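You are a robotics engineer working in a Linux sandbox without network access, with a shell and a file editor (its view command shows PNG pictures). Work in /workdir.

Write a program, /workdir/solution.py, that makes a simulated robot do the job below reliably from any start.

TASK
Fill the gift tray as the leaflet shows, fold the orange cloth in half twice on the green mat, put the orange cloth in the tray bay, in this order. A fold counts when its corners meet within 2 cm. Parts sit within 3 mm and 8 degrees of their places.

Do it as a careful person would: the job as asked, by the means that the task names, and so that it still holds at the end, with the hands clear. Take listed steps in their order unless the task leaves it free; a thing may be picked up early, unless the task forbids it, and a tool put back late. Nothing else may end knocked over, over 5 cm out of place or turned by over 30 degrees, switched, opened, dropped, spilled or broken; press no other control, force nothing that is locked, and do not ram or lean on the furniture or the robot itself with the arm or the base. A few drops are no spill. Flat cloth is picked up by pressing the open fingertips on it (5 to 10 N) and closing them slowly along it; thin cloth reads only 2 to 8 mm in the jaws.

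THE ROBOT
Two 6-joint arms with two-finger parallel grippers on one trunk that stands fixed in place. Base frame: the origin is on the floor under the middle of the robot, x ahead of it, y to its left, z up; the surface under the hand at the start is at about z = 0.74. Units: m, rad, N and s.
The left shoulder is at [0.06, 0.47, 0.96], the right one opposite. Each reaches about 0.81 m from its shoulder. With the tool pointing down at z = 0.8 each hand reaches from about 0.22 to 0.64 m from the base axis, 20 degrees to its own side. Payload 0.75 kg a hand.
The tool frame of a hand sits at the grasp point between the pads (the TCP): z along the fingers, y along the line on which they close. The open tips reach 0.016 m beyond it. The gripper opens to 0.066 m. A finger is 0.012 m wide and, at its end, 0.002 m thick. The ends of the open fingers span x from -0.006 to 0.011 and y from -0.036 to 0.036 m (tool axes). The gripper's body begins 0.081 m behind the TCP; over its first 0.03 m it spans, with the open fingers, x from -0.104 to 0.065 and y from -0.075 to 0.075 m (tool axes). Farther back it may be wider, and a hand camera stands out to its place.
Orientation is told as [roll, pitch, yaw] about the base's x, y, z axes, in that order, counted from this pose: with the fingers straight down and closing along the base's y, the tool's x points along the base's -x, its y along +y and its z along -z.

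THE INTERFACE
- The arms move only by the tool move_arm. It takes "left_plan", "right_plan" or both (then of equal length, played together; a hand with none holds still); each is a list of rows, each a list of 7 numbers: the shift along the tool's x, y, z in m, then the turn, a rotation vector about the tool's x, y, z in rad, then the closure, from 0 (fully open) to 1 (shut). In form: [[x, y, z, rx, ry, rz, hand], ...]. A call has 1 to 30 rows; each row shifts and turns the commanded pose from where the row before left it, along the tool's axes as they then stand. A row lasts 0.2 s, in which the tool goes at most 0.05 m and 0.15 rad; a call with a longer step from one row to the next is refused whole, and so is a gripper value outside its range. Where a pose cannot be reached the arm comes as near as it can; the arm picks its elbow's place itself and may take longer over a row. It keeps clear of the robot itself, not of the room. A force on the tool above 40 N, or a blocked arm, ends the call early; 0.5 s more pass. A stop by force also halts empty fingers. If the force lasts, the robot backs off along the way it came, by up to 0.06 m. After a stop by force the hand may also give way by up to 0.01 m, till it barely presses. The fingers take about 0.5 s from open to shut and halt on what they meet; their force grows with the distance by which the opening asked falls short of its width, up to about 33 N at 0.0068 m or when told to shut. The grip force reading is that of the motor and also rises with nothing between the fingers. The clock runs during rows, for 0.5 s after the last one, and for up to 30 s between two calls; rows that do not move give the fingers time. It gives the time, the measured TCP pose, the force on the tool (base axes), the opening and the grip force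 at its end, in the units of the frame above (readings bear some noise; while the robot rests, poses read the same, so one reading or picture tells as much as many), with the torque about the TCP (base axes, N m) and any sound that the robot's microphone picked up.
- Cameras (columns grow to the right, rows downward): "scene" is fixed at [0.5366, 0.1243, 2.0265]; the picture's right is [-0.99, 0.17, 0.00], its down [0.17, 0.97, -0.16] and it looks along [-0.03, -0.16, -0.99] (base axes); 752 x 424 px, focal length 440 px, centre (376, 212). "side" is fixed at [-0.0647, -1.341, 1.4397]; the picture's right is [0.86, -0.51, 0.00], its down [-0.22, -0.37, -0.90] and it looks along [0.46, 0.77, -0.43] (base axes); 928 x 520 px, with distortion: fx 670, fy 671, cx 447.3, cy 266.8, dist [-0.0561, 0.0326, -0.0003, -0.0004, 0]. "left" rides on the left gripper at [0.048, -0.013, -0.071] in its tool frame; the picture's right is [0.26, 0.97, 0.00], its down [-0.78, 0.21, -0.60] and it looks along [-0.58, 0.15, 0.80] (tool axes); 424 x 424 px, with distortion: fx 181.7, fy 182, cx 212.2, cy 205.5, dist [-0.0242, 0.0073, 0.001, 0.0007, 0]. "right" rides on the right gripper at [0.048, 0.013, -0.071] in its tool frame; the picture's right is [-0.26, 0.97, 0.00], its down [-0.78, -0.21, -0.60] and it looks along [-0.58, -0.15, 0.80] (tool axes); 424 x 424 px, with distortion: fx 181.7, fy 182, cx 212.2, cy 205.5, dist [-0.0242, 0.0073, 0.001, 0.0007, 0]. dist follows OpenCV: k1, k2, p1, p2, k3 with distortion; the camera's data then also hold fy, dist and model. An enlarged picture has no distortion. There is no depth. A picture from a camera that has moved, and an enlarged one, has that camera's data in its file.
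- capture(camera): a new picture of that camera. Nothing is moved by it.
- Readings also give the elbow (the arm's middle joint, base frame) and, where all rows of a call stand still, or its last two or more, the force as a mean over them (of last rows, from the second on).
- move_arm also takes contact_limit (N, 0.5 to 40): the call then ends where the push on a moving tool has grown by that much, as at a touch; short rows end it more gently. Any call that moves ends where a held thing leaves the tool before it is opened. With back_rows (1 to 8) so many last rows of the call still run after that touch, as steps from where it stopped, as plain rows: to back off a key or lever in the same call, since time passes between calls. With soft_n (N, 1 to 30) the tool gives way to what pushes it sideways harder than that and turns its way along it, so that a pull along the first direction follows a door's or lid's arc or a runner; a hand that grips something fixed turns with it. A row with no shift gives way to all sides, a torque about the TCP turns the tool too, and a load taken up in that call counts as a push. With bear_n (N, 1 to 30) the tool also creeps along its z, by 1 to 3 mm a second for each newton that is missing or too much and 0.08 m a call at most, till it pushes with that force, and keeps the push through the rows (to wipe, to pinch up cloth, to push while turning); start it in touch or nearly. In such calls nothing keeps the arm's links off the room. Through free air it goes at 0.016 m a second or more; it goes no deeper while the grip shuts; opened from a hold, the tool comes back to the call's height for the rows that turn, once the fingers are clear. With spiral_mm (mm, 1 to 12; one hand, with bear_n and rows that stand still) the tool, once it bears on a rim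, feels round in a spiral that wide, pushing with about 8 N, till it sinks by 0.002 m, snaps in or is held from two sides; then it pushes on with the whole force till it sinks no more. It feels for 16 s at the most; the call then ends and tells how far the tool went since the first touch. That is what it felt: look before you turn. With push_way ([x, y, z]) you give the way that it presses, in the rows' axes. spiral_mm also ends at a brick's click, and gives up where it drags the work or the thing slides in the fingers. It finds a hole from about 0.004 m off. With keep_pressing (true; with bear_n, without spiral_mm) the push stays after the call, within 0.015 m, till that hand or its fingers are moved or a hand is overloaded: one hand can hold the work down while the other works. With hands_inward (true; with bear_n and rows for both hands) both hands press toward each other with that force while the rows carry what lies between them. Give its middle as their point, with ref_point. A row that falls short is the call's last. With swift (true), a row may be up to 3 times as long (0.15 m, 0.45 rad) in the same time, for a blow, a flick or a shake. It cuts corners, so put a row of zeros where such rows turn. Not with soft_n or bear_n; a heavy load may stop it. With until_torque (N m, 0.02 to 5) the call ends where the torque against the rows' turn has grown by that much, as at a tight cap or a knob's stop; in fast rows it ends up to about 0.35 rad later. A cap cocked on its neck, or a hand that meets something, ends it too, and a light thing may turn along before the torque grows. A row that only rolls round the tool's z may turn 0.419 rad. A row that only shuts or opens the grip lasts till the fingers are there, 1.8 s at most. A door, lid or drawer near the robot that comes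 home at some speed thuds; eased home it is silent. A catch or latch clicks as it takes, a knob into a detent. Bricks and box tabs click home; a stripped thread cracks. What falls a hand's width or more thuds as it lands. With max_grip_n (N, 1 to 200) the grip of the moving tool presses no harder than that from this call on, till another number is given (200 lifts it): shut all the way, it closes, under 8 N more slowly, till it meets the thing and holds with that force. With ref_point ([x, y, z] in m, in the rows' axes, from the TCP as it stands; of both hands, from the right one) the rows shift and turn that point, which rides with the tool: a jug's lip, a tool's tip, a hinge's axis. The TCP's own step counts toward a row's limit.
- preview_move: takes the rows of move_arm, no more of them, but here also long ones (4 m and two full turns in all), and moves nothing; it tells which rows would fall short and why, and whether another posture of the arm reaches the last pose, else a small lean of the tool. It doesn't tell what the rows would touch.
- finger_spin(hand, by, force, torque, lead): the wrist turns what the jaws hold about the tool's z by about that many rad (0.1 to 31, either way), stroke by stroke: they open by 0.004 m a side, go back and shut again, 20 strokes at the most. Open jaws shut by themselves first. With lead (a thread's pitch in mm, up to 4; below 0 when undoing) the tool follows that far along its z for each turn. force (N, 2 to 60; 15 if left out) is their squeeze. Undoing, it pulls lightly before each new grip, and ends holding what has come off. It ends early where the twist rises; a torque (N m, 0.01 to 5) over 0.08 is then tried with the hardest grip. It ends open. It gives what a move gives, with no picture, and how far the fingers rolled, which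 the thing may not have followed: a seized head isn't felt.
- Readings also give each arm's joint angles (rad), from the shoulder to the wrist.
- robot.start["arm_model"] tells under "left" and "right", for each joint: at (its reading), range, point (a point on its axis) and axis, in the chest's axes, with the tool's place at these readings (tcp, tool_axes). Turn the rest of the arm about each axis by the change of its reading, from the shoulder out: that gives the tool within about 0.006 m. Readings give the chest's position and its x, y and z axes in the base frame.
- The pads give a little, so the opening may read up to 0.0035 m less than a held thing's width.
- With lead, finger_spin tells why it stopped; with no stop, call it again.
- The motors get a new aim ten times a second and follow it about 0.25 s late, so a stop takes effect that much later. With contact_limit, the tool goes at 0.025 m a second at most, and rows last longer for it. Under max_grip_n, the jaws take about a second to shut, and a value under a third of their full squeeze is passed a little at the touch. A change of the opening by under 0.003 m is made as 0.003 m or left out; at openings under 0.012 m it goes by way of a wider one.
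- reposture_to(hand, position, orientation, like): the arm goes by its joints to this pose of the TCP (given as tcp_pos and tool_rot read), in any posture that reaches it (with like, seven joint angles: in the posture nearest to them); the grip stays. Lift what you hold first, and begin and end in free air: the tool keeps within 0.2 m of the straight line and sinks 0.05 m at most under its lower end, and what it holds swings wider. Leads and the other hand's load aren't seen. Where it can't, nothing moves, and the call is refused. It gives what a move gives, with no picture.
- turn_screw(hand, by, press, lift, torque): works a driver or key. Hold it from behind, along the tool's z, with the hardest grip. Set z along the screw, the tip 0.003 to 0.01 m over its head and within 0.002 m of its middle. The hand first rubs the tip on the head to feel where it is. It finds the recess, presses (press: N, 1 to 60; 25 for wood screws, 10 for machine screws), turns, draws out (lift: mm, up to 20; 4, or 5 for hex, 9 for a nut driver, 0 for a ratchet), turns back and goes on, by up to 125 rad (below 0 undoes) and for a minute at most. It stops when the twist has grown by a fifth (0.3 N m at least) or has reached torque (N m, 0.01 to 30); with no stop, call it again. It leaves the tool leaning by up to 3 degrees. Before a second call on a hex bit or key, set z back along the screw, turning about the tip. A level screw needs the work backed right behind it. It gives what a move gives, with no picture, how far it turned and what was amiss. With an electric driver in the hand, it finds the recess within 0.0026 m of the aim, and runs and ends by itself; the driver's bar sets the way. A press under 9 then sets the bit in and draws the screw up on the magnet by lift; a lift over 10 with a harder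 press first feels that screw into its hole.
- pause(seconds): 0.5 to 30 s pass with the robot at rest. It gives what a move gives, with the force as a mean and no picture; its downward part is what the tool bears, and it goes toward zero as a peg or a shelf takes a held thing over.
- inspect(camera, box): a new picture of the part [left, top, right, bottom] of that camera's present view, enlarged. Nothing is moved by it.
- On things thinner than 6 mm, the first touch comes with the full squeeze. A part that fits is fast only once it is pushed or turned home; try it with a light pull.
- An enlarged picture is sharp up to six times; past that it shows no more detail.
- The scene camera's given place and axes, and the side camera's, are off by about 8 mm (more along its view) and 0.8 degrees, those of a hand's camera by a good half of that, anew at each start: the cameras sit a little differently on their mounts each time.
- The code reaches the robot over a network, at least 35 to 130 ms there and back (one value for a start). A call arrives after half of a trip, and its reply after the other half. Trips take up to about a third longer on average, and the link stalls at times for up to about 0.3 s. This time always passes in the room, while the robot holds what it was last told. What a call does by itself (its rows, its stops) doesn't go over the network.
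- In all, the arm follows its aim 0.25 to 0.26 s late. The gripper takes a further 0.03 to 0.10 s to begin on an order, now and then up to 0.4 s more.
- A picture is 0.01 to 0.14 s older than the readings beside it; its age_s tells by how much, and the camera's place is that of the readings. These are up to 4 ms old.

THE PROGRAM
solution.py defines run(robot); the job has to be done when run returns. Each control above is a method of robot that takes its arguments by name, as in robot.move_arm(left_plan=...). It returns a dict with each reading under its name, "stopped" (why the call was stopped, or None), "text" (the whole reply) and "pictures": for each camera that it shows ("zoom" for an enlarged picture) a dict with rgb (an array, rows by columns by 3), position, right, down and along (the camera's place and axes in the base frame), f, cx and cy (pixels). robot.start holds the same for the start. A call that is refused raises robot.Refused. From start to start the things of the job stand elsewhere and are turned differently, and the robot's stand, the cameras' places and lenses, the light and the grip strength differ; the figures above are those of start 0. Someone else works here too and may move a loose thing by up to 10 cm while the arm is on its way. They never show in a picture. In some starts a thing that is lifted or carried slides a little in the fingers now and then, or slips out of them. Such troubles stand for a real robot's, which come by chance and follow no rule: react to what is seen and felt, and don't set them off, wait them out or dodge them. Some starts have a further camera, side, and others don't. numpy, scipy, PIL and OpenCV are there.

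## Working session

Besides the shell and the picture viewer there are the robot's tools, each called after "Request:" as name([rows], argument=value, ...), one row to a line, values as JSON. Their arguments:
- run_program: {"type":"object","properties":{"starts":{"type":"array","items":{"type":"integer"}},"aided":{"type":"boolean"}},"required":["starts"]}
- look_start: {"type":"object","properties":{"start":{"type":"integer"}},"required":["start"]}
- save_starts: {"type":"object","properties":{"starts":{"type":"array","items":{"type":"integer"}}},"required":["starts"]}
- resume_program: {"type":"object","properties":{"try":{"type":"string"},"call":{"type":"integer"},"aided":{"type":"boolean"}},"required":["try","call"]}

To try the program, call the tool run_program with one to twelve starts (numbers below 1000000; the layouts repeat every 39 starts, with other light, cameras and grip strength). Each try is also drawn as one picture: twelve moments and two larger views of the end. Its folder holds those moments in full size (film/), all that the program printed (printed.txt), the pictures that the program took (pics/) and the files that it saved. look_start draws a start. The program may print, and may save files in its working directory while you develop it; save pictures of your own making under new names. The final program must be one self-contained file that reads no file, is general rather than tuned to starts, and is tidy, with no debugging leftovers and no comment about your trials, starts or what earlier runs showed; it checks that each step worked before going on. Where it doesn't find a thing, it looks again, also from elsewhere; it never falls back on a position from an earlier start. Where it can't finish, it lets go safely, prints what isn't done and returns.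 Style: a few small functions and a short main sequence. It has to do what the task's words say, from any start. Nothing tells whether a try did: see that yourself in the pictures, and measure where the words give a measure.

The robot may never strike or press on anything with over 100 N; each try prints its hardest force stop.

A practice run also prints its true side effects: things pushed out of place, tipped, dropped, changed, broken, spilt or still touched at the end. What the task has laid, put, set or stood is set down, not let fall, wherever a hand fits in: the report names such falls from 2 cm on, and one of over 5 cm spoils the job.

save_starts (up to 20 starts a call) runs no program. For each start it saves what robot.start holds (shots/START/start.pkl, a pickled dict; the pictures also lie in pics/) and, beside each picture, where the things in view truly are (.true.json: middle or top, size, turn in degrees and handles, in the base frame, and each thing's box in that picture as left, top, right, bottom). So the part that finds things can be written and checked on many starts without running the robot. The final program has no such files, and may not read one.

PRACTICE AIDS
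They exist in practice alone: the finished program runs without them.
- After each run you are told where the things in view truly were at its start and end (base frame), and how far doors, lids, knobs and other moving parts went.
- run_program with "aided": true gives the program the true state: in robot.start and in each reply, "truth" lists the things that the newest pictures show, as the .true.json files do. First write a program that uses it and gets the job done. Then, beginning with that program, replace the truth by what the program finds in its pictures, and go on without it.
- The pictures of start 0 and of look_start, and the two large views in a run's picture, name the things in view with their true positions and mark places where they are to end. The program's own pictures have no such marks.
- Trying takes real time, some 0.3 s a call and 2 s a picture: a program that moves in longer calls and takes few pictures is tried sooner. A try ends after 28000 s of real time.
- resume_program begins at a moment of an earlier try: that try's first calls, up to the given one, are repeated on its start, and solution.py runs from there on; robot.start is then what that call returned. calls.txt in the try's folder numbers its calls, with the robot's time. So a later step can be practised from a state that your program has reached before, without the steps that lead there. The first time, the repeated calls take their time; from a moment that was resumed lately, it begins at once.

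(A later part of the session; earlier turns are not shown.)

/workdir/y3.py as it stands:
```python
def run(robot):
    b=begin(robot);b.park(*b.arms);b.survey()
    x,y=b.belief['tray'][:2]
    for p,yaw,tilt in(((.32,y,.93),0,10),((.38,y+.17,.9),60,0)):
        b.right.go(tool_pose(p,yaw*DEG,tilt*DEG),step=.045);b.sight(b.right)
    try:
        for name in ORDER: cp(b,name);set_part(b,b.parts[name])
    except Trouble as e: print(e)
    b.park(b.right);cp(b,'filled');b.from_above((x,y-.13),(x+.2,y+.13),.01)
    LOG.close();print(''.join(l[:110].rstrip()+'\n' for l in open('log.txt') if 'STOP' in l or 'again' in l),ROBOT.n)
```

```bash
cd /workdir && ls && wc -l src/*.py dbg.py y3.py && cat src/a_geom.py
```

```text
__pycache__
an1.py
an2.py
an3.py
base.py
dbg.py
dev.py
fit1.py
fit2.py
fs.py
last.py
lg.sh
mk.sh
mk2.sh
old
pics
rs.sh
runs
sh.py
shots
solution.py
sp.py
src
stack.py
start0
tmp
tools_sheet.py
x1.py
x10r.py
x11r.py
x12r.py
x13r.py
x14r.py
x15r.py
x16r.py
x17r.py
x18.py
x18r.py
x19r.py
x2.py
x20.py
x20r.py
x21.py
x21r.py
x22.py
x23.py
x24.py
x25.py
x26.py
x27.py
x28.py
x29.py
x2r.py
x3r.py
x4r.py
x5r.py
x6r.py
x7r.py
x8.py
x8r.py
x9r.py
xbase.py
xr.py
y1.py
y2.py
y3.py
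  427 src/a_geom.py
  191 src/b_arm.py
   92 src/c_chart.py
   91 src/d_bench.py
  193 src/e_parts.py
   56 dbg.py
   10 y3.py
 1060 total
import cv2
import numpy as np
from scipy.ndimage import gaussian_filter, map_coordinates
from scipy.optimize import linear_sum_assignment
from scipy.spatial.transform import Rotation

TABLE = 0.74
UP = np.array([0.0, 0.0, 1.0])
MM = 0.001
DEG = np.pi / 180

# Half length, half width, wall, rim height and floor height of the tray.
TRAY_X, TRAY_Y, WALL, RIM, FLOOR = 0.153, 0.122, 0.006, 0.024, 0.005
BAY_X, BLOCK_X, WELL_X, WELL_FLOOR = -0.031, 0.085, 0.116, 0.012
# The leaflet's row of wells from left to right: (y on the tray, radius).
WELLS = {"stand": (0.094, 0.0147), "blue jar": (0.053, 0.0197), "bell": (0.0023, 0.0227),
         "green jar": (-0.046, 0.0197), "candlestick": (-0.092, 0.0177)}

# For each part that goes into another: which one, and how high in it its foot rests.
SOCKETS = {"stick": ("stand", 0.022), "candle": ("candlestick", 0.0295)}

# Profiles of the turned parts as (radius, height) in mm.
JAR = [(16.2, 0), (18, 1.8), (18, 32), (16.5, 37.5), (12, 42), (2.6, 44.5), (4.3, 47), (1.7, 51)]
PROFILES = {
    "stand": [(11.2, 0), (13, 2), (13, 30), (11.3, 34)],
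    "blue jar": JAR,
    "green jar": JAR,
    "bell": [(20, 0), (21, 1), (21, 2.5), (19, 6.5), (17.3, 14), (14.5, 29), (12, 34), (5.6, 38.5),
             (6.7, 50), (6.7, 74), (4, 79)],
    "candlestick": [(15, 0), (16, 1), (16, 3.5), (5.6, 9), (5.6, 22), (13, 27), (13, 43), (14, 45), (14, 46)],
    "candle": [(9, 0), (10, 1), (10, 45.5), (1.5, 51)],
    "stick": [(5, 0), (6, 1), (6, 30), (3, 36)],
}


# ---------------------------------------------------------------- poses

def pose(position=(0, 0, 0), rotvec=(0, 0, 0)):
    T = np.eye(4)
    T[:3, :3] = cv2.Rodrigues(np.array(rotvec, float))[0]
    T[:3, 3] = position
    return T


def nudge(v):
    """The pose of a six-vector: a shift and a rotation vector."""
    return pose(v[:3], v[3:])


def six(T):
    return np.r_[T[:3, 3], Rotation.from_matrix(T[:3, :3]).as_rotvec()]


def inv(T):
    out = np.eye(4)
    out[:3, :3] = T[:3, :3].T
    out[:3, 3] = -T[:3, 3] @ T[:3, :3]
    return out


def carry(T, points):
    return np.asarray(points) @ T[:3, :3].T + T[:3, 3]


def unit(v):
    return v / np.maximum(np.linalg.norm(v, axis=-1, keepdims=True), 1e-12)


def tool_pose(position, yaw=0.0, tilt=0.0, roll=0.0):
    """Fingers down, the camera's side facing away from yaw, the tips leaning toward yaw by tilt."""
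    T = np.eye(4)
    T[:3, :3] = Rotation.from_euler("xyz", [roll, -tilt, yaw]).as_matrix() @ np.diag([-1.0, 1, -1])
    T[:3, 3] = position
    return T


TIP = pose((0.0035, 0, 0.017))


def tip_pose(position, yaw=0.0, tilt=0.0, roll=0.0):
    """The tool's pose with the middle between its fingertips at position."""
    return tool_pose(position, yaw, tilt, roll) @ inv(TIP)


def stance(T):
    """The fingertips' position, yaw, tilt and roll of a tool pose."""
    roll, pitch, yaw = Rotation.from_matrix(T[:3, :3] * (-1, 1, -1)).as_euler("xyz")
    return np.r_[(T @ TIP)[:3, 3], yaw, -pitch, roll]


def shifted(T, by):
    return pose(by) @ T


def circle(radius, z, n=48):
    a = np.linspace(0, 2 * np.pi, n + 1)
    return np.c_[radius * np.cos(a), radius * np.sin(a), np.full(n + 1, z)]


# ---------------------------------------------------------------- pictures

class View:
    """One picture with its lens; stated is the camera's pose as the robot tells it."""

    def __init__(self, picture):
        self.rgb = np.asarray(picture["rgb"])
        self.size = np.array(self.rgb.shape[1::-1])
        self.focal = np.array([picture["f"], picture.get("fy", picture["f"])])
        self.centre = np.array([picture["cx"], picture["cy"]])
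        self.dist = np.array(picture.get("dist", np.zeros(5)), float)
        self.stated = pose(picture["position"])
        axes = np.column_stack([picture[k] for k in ("right", "down", "along")])
        self.stated[:3, :3] = Rotation.from_matrix(axes).as_matrix()
        self.smooth = cv2.GaussianBlur(self.rgb.astype(np.float32), (0, 0), 0.7)

    def project(self, points):
        """Pixels of points in the camera's frame."""
        xy = np.clip(points[..., :2] / np.maximum(points[..., 2:], 1e-3), -3, 3)
        x, y = xy[..., 0], xy[..., 1]
        k1, k2, p1, p2, k3 = self.dist
        r = x * x + y * y
        bent = xy * (1 + r * (k1 + r * (k2 + r * k3)))[..., None]
        bent += np.stack([2 * p1 * x * y + p2 * (r + 2 * x * x), p1 * (r + 2 * y * y) + 2 * p2 * x * y], -1)
        return self.centre + self.focal * bent

    def shows(self, pixels, margin=2):
        return ((pixels > margin) & (pixels < self.size - margin)).all(-1)

    def colours(self, pixels):
        at = [pixels[..., 1] - 0.5, pixels[..., 0] - 0.5]
        return np.stack([map_coordinates(self.smooth[..., c], at, order=1, mode="nearest") for c in range(3)], -1)

    def edge_profiles(self, pixels, normals, contrast, offsets):
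        """Along each normal: how surely the wanted kind of edge is there (0 to 1), and how steep it is."""
        line = pixels[:, None] + offsets[None, :, None] * normals[:, None]
        inner, outer = self.colours(line - normals[:, None]), self.colours(line + normals[:, None])
        change = np.log(inner + 12) - np.log(outer + 12)
        light = change.mean(-1)
        any_hue = np.sqrt(((change - light[..., None]) ** 2).sum(-1) * 2 + 0.05 * light ** 2)
        strength = np.where(contrast.any(1)[:, None], (change * contrast[:, None]).sum(-1), any_hue)
        sure = np.clip((strength - 0.05) / 0.17, 0, 1) * self.shows(line)
        return sure, np.linalg.norm(inner - outer, axis=-1)


def is_black(rgb):
    return (rgb.max(-1) < 70) & (np.ptp(rgb, axis=-1) < 16)


# ---------------------------------------------------------------- models of what is seen

# How the log colour falls across an edge, from its left to its right as seen from outside the body.
ANY, WARM, PALE, DARK, HOLLOW = (0, 0, 0), (1, -1, 0), (-1, 1, 0), (-0.3, -0.3, -0.3), (-1.6, 0, 0)


def chain(points, contrast):
    """Rows (start, end, contrast) for the edges along a line of points."""
    points = np.asarray(points, float)
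    return np.c_[points[:-1], points[1:], np.tile(contrast, (len(points) - 1, 1))]


def ray_points(eye, points, axis, levels):
    """Where the rays from eye through the points cross the levels, and how far along that is."""
    way = points - eye
    t = (levels[None] - eye[axis]) / np.where(abs(way[:, axis]) < 1e-9, 1e-9, way[:, axis])[:, None]
    return eye + t[..., None] * way[:, None], t


class Part:
    """A turned part on the table, or riding on a carrier: the fingers, the tray or another part."""

    def __init__(self, name):
        self.name, self.keys, self.carrier, self.seat = name, [name], None, None
        self.radii, self.heights = np.array(PROFILES[name], float).T * MM
        self.radius, self.height = self.radii.max(), self.heights[-1]
        self.levels = np.unique(np.r_[self.heights, np.arange(0, self.height, 0.002)])

    def put(self, belief, carrier, seat, sigma):
        self.carrier, self.seat = carrier, seat
        self.keys = [self.name] + (carrier.keys if carrier else [])
        belief.reset(self.name, 0, sigma)

    def pose(self, state):
        own = self.seat @ nudge(np.r_[state[self.name], 0])
        return self.carrier.pose(state) @ own if self.carrier else own

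    def edges(self, eye):
        rows = [chain(circle(r, z), ANY) for r, z in zip(self.radii, self.heights)]
        heading, away = np.arctan2(eye[1], eye[0]), max(np.hypot(*eye[:2]), 1e-6)
        for i, slope in enumerate(np.diff(self.radii) / np.diff(self.heights)):
            grazing = (self.radii[i] + slope * (eye[2] - self.heights[i])) / away
            for a in (heading + np.arccos(grazing) * np.array([-1, 1]) if abs(grazing) < 1 else []):
                r, z = self.radii[i:i + 2], self.heights[i:i + 2]
                rows.append(chain(np.c_[r * np.cos(a), r * np.sin(a), z], ANY))
        rows = np.vstack(rows)
        return rows[~self.hides(eye, (rows[:, :3] + rows[:, 3:6]) / 2, -0.15 * MM, np.inf)]

    def hides(self, eye, points, margin=0.001, reach=1.0):
        at, t = ray_points(eye, points, 2, self.levels)
        inside = np.hypot(at[..., 0], at[..., 1]) < np.interp(self.levels, self.heights, self.radii) + margin
        return (inside & (t > 0) & (t < reach)).any(1)


class Tray:
    keys = ["tray"]

    def pose(self, state):
        x, y, yaw = state["tray"]
        return pose((x, y, TABLE), UP * yaw)

    def edges(self, eye):
        rows = [chain(circle(r, RIM) + (WELL_X, y, 0), HOLLOW) for y, r in WELLS.values()]
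        for out in np.array([(1.0, 0, 0), (0, 1, 0), (-1, 0, 0), (0, -1, 0)]):
            along = np.cross(UP, out)
            half, length = abs(out) @ (TRAY_X, TRAY_Y, 0), abs(along) @ (TRAY_X, TRAY_Y, 0)
            line = np.linspace(-1, 1, 31)[:, None] * along * (length - 0.012)
            outer, inner = line + out * half, line[::-1] + out * (half - WALL)
            outer[:, 2] = RIM if eye @ out < half else 0
            inner[:, 2] = np.where((eye @ out > half - WALL) | (inner[:, 0] > BLOCK_X), RIM, FLOOR)
            rows += [chain(outer, WARM), chain(inner, PALE)]
        rows = np.vstack(rows)
        low = (rows[:, 2] == FLOOR) | (rows[:, 5] == FLOOR)
        crossing = ray_points(eye, rows[:, :3], 2, np.array([RIM]))[0][:, 0]
        in_bay = (abs(crossing[:, :2] - (BAY_X, 0)) < TRAY_Y - WALL).all(1)
        return rows[~low | (in_bay & (rows[:, 2] == rows[:, 5]))]

    def hides(self, eye, points):
        at = ray_points(eye, points, 2, np.array([RIM]))[0][:, 0]
        return (points[:, 2] < RIM + MM) & (abs(at[:, :2]) < (TRAY_X + MM, TRAY_Y + MM)).all(1)


class Oblong:
    """A flat rectangle on the table, with the numbers x, y, yaw and its two half sides."""
    CORNERS = np.array([(-1.0, 1, 0), (-1, -1, 0), (1, -1, 0), (1, 1, 0)])

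    def __init__(self, name, contrast, height):
        self.keys, self.height = [name], height
        self.rows = np.vstack([chain(np.linspace(a, b, 40), contrast)
                               for a, b in zip(self.CORNERS, np.roll(self.CORNERS, -1, 0))])

    def pose(self, state):
        x, y, yaw, a, b = state[self.keys[0]]
        return pose((x, y, TABLE + self.height), UP * yaw) @ np.diag([a, b, 1, 1])

    def edges(self, eye):
        return self.rows


def in_fingers(points, opening, margin):
    """Which points of the tool's frame lie within margin of a finger."""
    x, y, z = points[..., 0], abs(points[..., 1]) - opening / 2, points[..., 2]
    levels = [-0.081, -0.045, -0.028, -0.015, 0.0175]
    return ((z < 0.0175 + margin) & (z > -0.081)
            & (x > np.interp(z, levels, [-0.026, -0.023, -0.017, -0.0125, -0.0015]) - margin)
            & (x < np.interp(z, levels, [0.026, 0.025, 0.019, 0.015, 0.0085]) + margin)
            & (y > np.interp(z, levels, [0.002, 0.005, 0.004, 0.003, 0.0]) - margin)
            & (y < np.interp(z, levels, [0.042, 0.042, 0.031, 0.015, 0.002]) + margin))


class Fingers:
    """The two fingers as the hand's own camera sees them."""
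    keys = []
    OUTLINE = np.array([(15.1, 14.6, -15), (8.4, 0.65, 17.7), (-1.4, 0.1, 16.4), (-21.2, 5.5, -40)]) * MM

    def __init__(self, hand):
        self.hand = hand

    def pose(self, state):
        return self.hand.true(state)

    def edges(self, eye):
        line = self.OUTLINE + (0, self.hand.opening / 2, 0)
        return np.vstack([chain(line, DARK), chain(line[::-1] * (1, -1, 1), DARK)])

    def hides(self, eye, points):
        at, t = ray_points(eye, points, 2, np.arange(-0.064, 0.0185, 0.0015))
        lean = in_fingers(at, self.hand.opening, 0.0012) & (t > 0) & (t < 1)
        return lean.any(1) | (points[:, 2] < eye[2] + 0.01)


# ---------------------------------------------------------------- fitting models to pictures

class Belief(dict):
    """Named groups of numbers with their joint covariance, updated picture by picture."""

    def __init__(self):
        super().__init__()
        self.slots, self.cov = {}, np.zeros((0, 0))

    def reset(self, name, mean, sigma):
        if name not in self.slots:
            self.slots[name] = len(self.cov) + np.arange(len(sigma))
            self.cov = np.pad(self.cov, (0, len(sigma)))
        slot = self.slots[name]
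        self[name] = np.zeros(len(slot)) + mean
        self.cov[slot] = self.cov[:, slot] = 0
        self.cov[slot, slot] = np.square(sigma)

    def loosen(self, name, sigma):
        self.cov[self.slots[name], self.slots[name]] += np.square(sigma)

    def fade(self, name, kept, sigma):
        """Lets numbers drift back toward zero, with sigma as their spread when all is forgotten."""
        slot = self.slots[name]
        self[name] = self[name] * kept
        self.cov[slot] *= kept
        self.cov[:, slot] *= kept
        self.loosen(name, sigma * np.sqrt(1 - kept ** 2))

    def sigma(self, name):
        return np.sqrt(np.diag(self.cov)[self.slots[name]])

    def modes(self, names):
        """Columns by which all numbers move for independent unit errors in the named ones."""
        rows = np.concatenate([self.slots[n] for n in dict.fromkeys(names)])
        root = np.linalg.cholesky(self.cov[np.ix_(rows, rows)] + 1e-14 * np.eye(len(rows)))
        return np.linalg.solve(root, self.cov[rows]).T

    def shifted(self, change):
        return {name: self[name] + change[slot] for name, slot in self.slots.items()}


class Outline:
    """Points along the visible edges of some bodies, and how their pixels move with the modes."""

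    def __init__(self, view, camera, bodies, covers, belief, modes, e):
        def placed(e):
            state = belief.shifted(modes @ e)
            to_camera = inv(camera.pose(state))
            return [to_camera @ b.pose(state) for b in bodies]

        state = belief.shifted(modes @ e)
        here = placed(e)
        others = np.array([placed(e + 1e-3 * step) for step in np.eye(len(e))])
        blocks = [(b, inv(b.pose(state)) @ camera.pose(state)) for b in covers]
        columns = []
        for i, (body, T) in enumerate(zip(bodies, here)):
            points, tangents, contrast = self.sample(view, body.edges(inv(T)[:3, 3]), T)
            seen = view.shows(view.project(carry(T, points)), 4)
            for cover, to_cover in blocks:
                if cover is not body:
                    seen[seen] = ~cover.hides(to_cover[:3, 3], carry(to_cover @ T, points[seen]))
            points, tangents, contrast = points[seen], tangents[seen], contrast[seen]
            pixels = view.project(carry(T, points))
            along = unit(view.project(carry(T, points + 1e-5 * tangents)) - pixels)
            moved = view.project(np.einsum("kij,nj->nki", others[:, i, :3], np.c_[points, np.ones(len(points))]))
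            columns.append((pixels, along[:, ::-1] * (-1, 1), contrast, (moved - pixels[:, None]) / 1e-3,
                            np.full(len(points), i)))
        self.pixels, self.normals, self.contrast, motion, self.owner = map(np.concatenate, zip(*columns))
        self.slopes = np.einsum("nki,ni->nk", motion, self.normals)
        self.counts = np.bincount(self.owner, minlength=len(bodies))

    @staticmethod
    def sample(view, rows, T):
        ends = carry(T, rows[:, :6].reshape(-1, 2, 3))
        pixels = view.project(ends)
        useful = (ends[..., 2] > 0.01).all(1) & view.shows(pixels, -view.size.min() / 2).any(1)
        rows, lengths = rows[useful], np.linalg.norm(pixels[useful, 1] - pixels[useful, 0], axis=1)
        total = np.r_[0, np.cumsum(lengths)]
        at = np.interp(np.arange(1, total[-1], max(2.5, total[-1] / 400)), total, np.arange(len(total)))
        rows, way = rows[at.astype(int)], rows[at.astype(int), 3:6] - rows[at.astype(int), :3]
        return rows[:, :3] + (at % 1)[:, None] * way, unit(way), rows[:, 6:]


def coarse_match(view, outline, e, spread, rng):
    """The best of many random tries round e, drawn ever closer. Gives it and the spread left."""
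    reach = int(np.clip(3.5 * np.sqrt((outline.slopes ** 2).sum(1).max()) * spread, 5, 70))
    sure, _ = view.edge_profiles(outline.pixels, outline.normals, outline.contrast, np.arange(-reach, reach + 1.0))
    weights = 1 / np.sqrt(outline.counts[outline.owner] + 30)
    sure = np.pad(sure * weights[:, None], ((0, 0), (1, 1)))
    best, root = np.zeros(len(e)), np.eye(len(e)) * spread
    for _ in range(6):
        tries = best + rng.standard_normal((1200, len(e))) @ root
        blur = max(0.3 * np.sqrt(((outline.slopes @ root.T) ** 2).sum(1).mean()), 0.7)
        soft = gaussian_filter(sure, (0, blur), mode="constant") * np.sqrt(1 + (blur / 1.2) ** 2)
        columns = np.clip(np.rint(tries @ outline.slopes.T).astype(int) + reach + 1, 0, 2 * reach + 2)
        score = 3 * np.minimum(soft, weights[:, None])[np.arange(len(sure)), columns].sum(1)
        elite = tries[np.argsort(score - 0.5 * ((e + tries) ** 2).sum(1))[-60:]]
        best = elite.mean(0)
        root = np.linalg.cholesky(np.cov(elite.T) + 0.15 * root.T @ root).T
    return e + best


def fine_match(view, outline, e, reach):
    """One robust step toward the nearest edges. Gives e, its information, and which points lie on edges."""
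    offsets = np.arange(-reach - 0.5, reach + 0.6, 0.5)
    sure, steep = view.edge_profiles(outline.pixels, outline.normals, outline.contrast, offsets)
    peak = np.zeros(steep.shape, bool)
    peak[:, 1:-1] = (steep[:, 1:-1] >= steep[:, :-2]) & (steep[:, 1:-1] > steep[:, 2:])
    merit = peak * sure * steep ** 0.5 * np.exp(-0.5 * (offsets / reach) ** 2)
    rows, k = np.arange(len(merit)), merit.argmax(1).clip(1, len(offsets) - 2)
    a, b, c = steep[rows, k - 1], steep[rows, k], steep[rows, k + 1]
    found = offsets[k] + 0.25 * np.clip((a - c) / np.minimum(a - 2 * b + c, -1e-6), -1, 1)
    trust = (merit[rows, k] > 0) * sure[rows, k] / (0.6 ** 2 * (1 + outline.counts[outline.owner] / 25))
    step = np.zeros(len(e))
    for scale in np.geomspace(reach, max(0.6, reach / 4), 5):
        weighted = outline.slopes.T * trust / (1 + ((found - outline.slopes @ step) / scale) ** 2)
        information = np.eye(len(e)) + weighted @ outline.slopes
        step = np.linalg.solve(information, weighted @ found - e)
    return e + step, information, (trust > 0) & (sure[rows, k] > 0.3) & (abs(found - outline.slopes @ step) < 1.5)


class Fit:
    """Matches bodies to a view. support tells the share of each outline that lies on edges; keep() adopts it."""

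    def __init__(self, belief, view, camera, bodies, covers=(), search=1.0):
        self.belief, self.modes = belief, belief.modes(camera.keys + [k for b in bodies for k in b.keys])
        self.e, self.information = np.zeros(self.modes.shape[1]), np.eye(self.modes.shape[1])
        self.support, self.counts = dict.fromkeys(bodies, 0.0), dict.fromkeys(bodies, 0)
        rng = np.random.default_rng(0)
        for spread, reach in ((1.2 * search, 0), (0.4 * search, 0), (0, 5), (0, 3), (0, 2)):
            self.outline = outline = Outline(view, camera, bodies, covers, belief, self.modes, self.e)
            if len(outline.pixels) < 8:
                return
            if reach:
                self.e, self.information, self.on_edge = fine_match(view, outline, self.e, reach)
            elif np.sqrt((outline.slopes ** 2).sum(1).mean()) * spread > 1.5:
                self.e = coarse_match(view, outline, self.e, spread, rng)
        hits = np.bincount(outline.owner, self.on_edge, len(bodies))
        counts = np.bincount(outline.owner, self.on_edge | ~is_black(view.colours(outline.pixels)), len(bodies))
        self.support, self.counts = dict(zip(bodies, hits / np.maximum(counts, 1))), dict(zip(bodies, counts))

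    def state(self):
        return self.belief.shifted(self.modes @ self.e)

    def keep(self):
        self.belief.update(self.state())
        self.belief.cov -= self.modes @ (np.eye(len(self.e)) - np.linalg.inv(self.information)) @ self.modes.T
```

```bash
cd /workdir && cat src/b_arm.py src/c_chart.py
```

```text
# ---------------------------------------------------------------- arms

JOINTS = [0, 1, 3, 4, 5, 6]
# Half the way by which each joint's command can move before friction lets the joint follow.
PLAY = np.array([0.15, 0.62, 0.42, 0.28, 0.3, 0.22]) * DEG
SAG = np.array([0.0012] * 3 + [0.3 * DEG] * 3)
JAWS, REACH = 0.066, 0.597


def between(start, goal, step=0.03, count=1):
    """Tool poses that take the fingertips straight to goal and ease into it. The yaw never passes the back."""
    a, b = stance(start), stance(goal)
    steps = max(np.linalg.norm((b - a)[:3]) / step, np.linalg.norm((b - a)[3:]) / 0.12)
    shares = np.linspace(0, 1, int(max(count, np.ceil(steps))) + 1)[1:]
    eased = np.r_[shares[:-1], 1 - shares[0] / 3, 1] if step > 0.02 else shares
    return [tip_pose(s[:3], *s[3:]) for s in a + eased[:, None] * (b - a)]


class Arm:
    """One arm with its hand and camera. Goals are true poses; the belief holds how the readings err."""

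    def __init__(self, robot, belief, side):
        self.robot, self.belief, self.side = robot, belief, side
        model, chest = robot.start["arm_model"][side], np.array(robot.start["chest position"])
        self.rest, self.limits = np.array(model["at"])[JOINTS], np.array(model["range"])[JOINTS]
        self.pivots, self.axes = np.array(model["point"])[JOINTS] + chest, unit(np.array(model["axis"])[JOINTS])
        self.home = pose(model["tcp"] + chest, Rotation.from_matrix(np.transpose(model["tool_axes"])).as_rotvec())
        self.shoulder = self.pivots[1]
        self.keys = [f"{side} {what}" for what in ("joints", "tool", "sag", "mount", "base")]
        belief.reset(self.keys[0], 0, np.array([1, 1, 1, 2.5, 2.5, 2.5]) * DEG)
        belief.reset(self.keys[1], 0, [0.002] * 3 + [0.4 * DEG] * 3)
        belief.reset(self.keys[2], 0, SAG)
        belief.reset(self.keys[3], 0, [0.005] * 3 + [0.4 * DEG] * 3)
        belief.reset(self.keys[4], 0, [0.004, 0.004, 0.003])
        self.fingers = Fingers(self)
        self.q, self.slack, self.closure = self.rest, np.zeros(6), 0.0
        self.read(robot.start)
        self.aim = self.q
        self.mount = inv(self.forward(self.q)[0]) @ View(robot.start["pictures"][side]).stated

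    def forward(self, q):
        """The tool's pose and Jacobian at these joint angles."""
        T, pivots, axes = np.eye(4), [], []
        for pivot, axis, angle in zip(self.pivots, self.axes, q - self.rest):
            pivots.append(carry(T, pivot))
            axes.append(T[:3, :3] @ axis)
            turn = pose(rotvec=axis * angle)
            turn[:3, 3] = pivot - turn[:3, :3] @ pivot
            T = T @ turn
        T = T @ self.home
        return T, np.hstack([np.cross(axes, T[:3, 3] - pivots), axes]).T

    def solve(self, goal, q):
        for _ in range(25):
            T, J = self.forward(q)
            miss = np.r_[goal[:3, 3] - T[:3, 3], cv2.Rodrigues(goal[:3, :3] @ T[:3, :3].T)[0].ravel()]
            if abs(miss).max() < 1e-5:
                break
            step = np.linalg.solve(J.T @ J + 1e-6 * np.eye(6), J.T @ miss)
            q = np.clip(q + step / max(1, abs(step).max() / 0.4), *self.limits.T)
        return q

    def comfortable(self, T):
        """Joint angles from which solve finds the elbow-up posture for T."""
        heading = np.arctan2(*(self.wrist(T) - self.shoulder)[1::-1])
        return np.array([heading, 0.45, 1.5, 0, 1.2, heading - stance(T)[3]])

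    def wrist(self, T):
        return carry(T @ inv(self.home), self.pivots[4])

    def stretch(self, T):
        """How far the wrist is from the shoulder with the tool at T."""
        return np.linalg.norm(self.wrist(T) - self.shoulder)

    def true(self, state=None):
        joints, tool, sag, _, base = ((state or self.belief)[k] for k in self.keys)
        return shifted(self.forward(self.q + joints)[0] @ nudge(tool + sag), base)

    def tip(self):
        return (self.true() @ TIP)[:3, 3]

    def pose(self, state):
        """Where the hand's camera truly is."""
        return self.true(state) @ self.mount @ nudge(state[self.keys[3]])

    def read(self, reply):
        roll, pitch, yaw = reply[f"{self.side}_tool_rot"]
        self.arrive(tool_pose(reply[f"{self.side}_tcp_pos"], yaw, -pitch, roll),
                    np.array(reply[f"{self.side}_joint angles"])[JOINTS])
        self.opening = reply[f"{self.side}_grip_width"]
        self.force = np.array(reply[f"{self.side}_contact_force"])

    def arrive(self, reading, near):
        before, self.q = self.q, self.solve(reading, near)
        self.belief.fade(self.keys[2], np.exp(-np.linalg.norm(self.q - before) / 0.7), SAG)
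        return self.q - before

    def look(self, box=None):
        if box is None:
            view = View(self.robot.capture(camera=self.side)["pictures"][self.side])
        else:
            view = View(self.robot.inspect(camera=self.side, box=[int(v) for v in box])["pictures"]["zoom"])
        self.arrive(view.stated @ inv(self.mount), self.q)
        return view

    def rows(self, path, closures):
        """Rows that lead the true tool along the path, each joint's command ahead by its play."""
        joints, tool, sag, _, base = (self.belief[k] for k in self.keys)
        q, aim, rows = self.q, self.forward(self.aim)[0], []
        bias = self.aim - self.q - self.slack
        for goal, closure in zip(path, np.broadcast_to(closures, len(path))):
            goal = shifted(goal, -base) @ inv(nudge(tool + sag))
            goal = shifted(goal, -max(self.stretch(goal) - REACH, 0) * unit(self.wrist(goal) - self.shoulder))
            before, q = q, self.solve(goal, q + joints) - joints
            self.slack = np.clip(self.slack + 6 * (q - before), -PLAY, PLAY)
            self.aim = q + bias + self.slack
            row = six(inv(aim) @ self.forward(self.aim)[0])
            row /= max(1, np.linalg.norm(row[:3]) / 0.049, np.linalg.norm(row[3:]) / 0.148)
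            aim = aim @ nudge(row)
            rows.append([*map(float, row), float(closure)])
        self.aim, self.closure = self.solve(aim, self.aim), rows[-1][6]
        return rows

    def still(self, closures):
        """Rows that only work the jaws."""
        self.closure = float(closures[-1])
        return [[0.0] * 6 + [float(c)] for c in closures]

    def play(self, rows, **options):
        return play({self: rows}, **options)

    def go(self, goal, closure=None, step=0.03, **options):
        return self.follow(between(self.true(), goal, step), closure, **options)

    def follow(self, path, closure=None, **options):
        return self.play(self.rows(path, self.closure if closure is None else closure), **options)

    def work_jaws(self, opening, rows=3, **options):
        return self.play(self.still(np.linspace(self.closure, 1 - opening / JAWS, rows + 1)[1:]), **options)

    def come_down(self, goal, rise=0.012):
        """Rises and comes down on the goal, as small steps from rest make the joints stick and jump."""
        return self.follow([shifted(goal, UP * rise * share) for share in (1, 1, 0.5, 0)])


def play(plans, **options):
    """Plays the rows of one or both arms. Gives why they were stopped, if they were."""
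    arms = list(plans)
    for first in range(0, len(plans[arms[0]]), 30):
        reply = arms[0].robot.move_arm(**{f"{a.side}_plan": plans[a][first:first + 30] for a in arms}, **options)
        for arm in arms:
            arm.read(reply)
            arm.reply = reply
            if reply["stopped"] or "bear_n" in options:
                arm.aim, arm.slack = arm.q, np.zeros(6)
        if reply["stopped"]:
            break
    return reply["stopped"]


def together(goals, closure=None, step=0.03):
    """Takes both arms to their goals in the same time."""
    count = max(len(between(arm.true(), goal, step)) for arm, goal in goals.items())
    return play({arm: arm.rows(between(arm.true(), goal, step, count), arm.closure if closure is None else closure)
                 for arm, goal in goals.items()})


class Overhead:
    """The fixed camera above the table."""
    keys = ["scene"]

    def __init__(self, robot, belief):
        self.robot, self.first = robot, View(robot.start["pictures"]["scene"])
        belief.reset("scene", 0, [0.008, 0.008, 0.016] + [0.8 * DEG] * 3)

    def pose(self, state):
        return self.first.stated @ nudge(state["scene"])

    def look(self, box=None):
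        if box is None:
            return View(self.robot.capture(camera="scene")["pictures"]["scene"])
        return View(self.robot.inspect(camera="scene", box=[int(v) for v in box])["pictures"]["zoom"])


def box_round(view, camera, points, margin=4):
    """The part of the camera's view that holds these points."""
    pixels = view.project(carry(inv(camera), points))
    low = np.clip(pixels.min(0) - margin, 0, view.size - 24)
    return np.r_[low, np.clip(pixels.max(0) + margin, low + 24, view.size)]


# ---------------------------------------------------------------- finding things by their colours

TINTS = {"stand": (0.68, 0.12), "blue jar": (0.0, 1.0), "bell": (0.63, -0.68), "green jar": (-0.4, -0.3),
         "candlestick": (0.72, -0.68), "candle": (0.5, 0.27), "stick": (0.68, -0.1)}


class Chart:
    """A view laid out flat on a level: rows run along x, columns along y."""

    def __init__(self, view, camera, low, high, step, level=TABLE):
        x, y = np.meshgrid(np.arange(low[0], high[0], step), np.arange(low[1], high[1], step), indexing="ij")
        self.step, self.eye, self.points = step, camera[:3, 3], np.dstack([x, y, np.full(x.shape, level)])
        pixels = view.project(carry(inv(camera), self.points))
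        self.seen = view.shows(pixels)
        self.rgb = view.colours(pixels) * self.seen[..., None]

    def largest(self, mask, narrowest, gaps=0.0):
        """The points of the mask's largest patch, with small gaps closed and narrow strips left out."""
        mask = mask.astype(np.uint8)
        for kind, width in ((cv2.MORPH_CLOSE, gaps), (cv2.MORPH_OPEN, narrowest)):
            mask = cv2.morphologyEx(mask, kind, np.ones((int(width / self.step) | 1,) * 2))
        count, labels, stats, _ = cv2.connectedComponentsWithStats(mask)
        return self.points[labels == 1 + stats[1:, 4].argmax()] if count > 1 else np.zeros((0, 3))

    def tints(self):
        """The logs of red to green and of blue to green, counted from those of the mat."""
        logs = np.log(self.rgb + 8)
        tints = logs[..., ::2] - logs[..., 1:2]
        return (tints - np.median(tints[is_green(self.rgb)], 0)) * self.seen[..., None]

    def likeness(self, part, tile=40):
        """For each point, how much the picture looks as if the part stood there (up to 1)."""
        tints, reach = self.tints(), int(0.07 / self.step)
        own = np.exp(-((tints - TINTS[part.name]) ** 2).sum(-1) / 0.25)
        own *= np.clip(np.linalg.norm(tints, axis=-1) / 0.15 - 0.7, 0, 1)
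        out, own = np.zeros(own.shape), np.pad(own, reach).astype(np.float32)
        grid = np.moveaxis(np.mgrid[-reach:reach + 1, -reach:reach + 1], 0, -1) * self.step
        for i, j in np.ndindex(*np.ceil(np.array(out.shape) / tile).astype(int)):
            rows, columns = slice(i * tile, (i + 1) * tile), slice(j * tile, (j + 1) * tile)
            window = own[i * tile:(i + 1) * tile + 2 * reach, j * tile:(j + 1) * tile + 2 * reach]
            if window[reach // 2:-reach // 2, reach // 2:-reach // 2].max() > 0.5:
                away = self.points[rows, columns].mean((0, 1)) - self.eye
                gap = np.full(grid.shape[:2], 1.0)
                for z in part.levels[::2]:
                    grown = away[2] / (away[2] + z)
                    radius = np.interp(z, part.heights, part.radii) * grown
                    gap = np.minimum(gap, np.hypot(*np.moveaxis(grid - away[:2] * (grown - 1), -1, 0)) - radius)
                inside, ring = gap < 0, (gap > MM) & (gap < 4.5 * MM)
                shape = (inside / inside.sum() - ring / ring.sum()).astype(np.float32)
                out[rows, columns] = cv2.matchTemplate(window, shape, cv2.TM_CCORR)
        return out


def is_green(rgb):
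    return (rgb[..., 1] > 1.25 * rgb[..., 0] + 3) & (rgb[..., 1] > 1.05 * rgb[..., 2])


def is_crimson(rgb):
    return (rgb[..., 0] > 1.7 * rgb[..., 1] + 8) & (rgb[..., 2] > 0.75 * rgb[..., 1])


def is_orange(rgb):
    return (rgb[..., 0] > 1.15 * rgb[..., 1] + 5) & (rgb[..., 1] > 1.35 * rgb[..., 2] + 10)


def is_warm(rgb):
    return (rgb[..., 0] > 1.15 * rgb[..., 1] + 5) & (rgb[..., 0] > 1.6 * rgb[..., 2])


def rectangle_round(points):
    """x, y, yaw and half sides of the smallest rectangle round the points, with the yaw nearest to 0."""
    centre, sides, degrees = cv2.minAreaRect((points[:, :2] / MM).astype(np.float32))
    quarters = round(degrees / 90)
    return np.r_[np.array(centre) * MM, (degrees - 90 * quarters) * DEG, np.roll(sides, quarters) * MM / 2]


def spot_parts(chart, parts, taken):
    """Where the parts stand in a chart: the clearest spots, shared out so that all fit best."""
    points = chart.points.reshape(-1, 3)
    maps = np.array([chart.likeness(part).ravel() for part in parts])
    for point in taken:
        maps[:, np.linalg.norm((points - point)[:, :2], axis=1) < 0.024] = 0
    scores, places = [], []
    for _ in range(len(parts) + 3):
        away = np.linalg.norm(points - points[maps.max(0).argmax()], axis=1)
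        scores.append(maps[:, away < 0.012].max(1))
        places.append(points[away < 0.012][maps[:, away < 0.012].argmax(1)])
        maps[:, away < 0.022] = 0
    spots, owners = linear_sum_assignment(np.square(scores), maximize=True)
    return {parts[j]: places[i][j] for i, j in zip(spots, owners) if scores[i][j] > 0.45}
```

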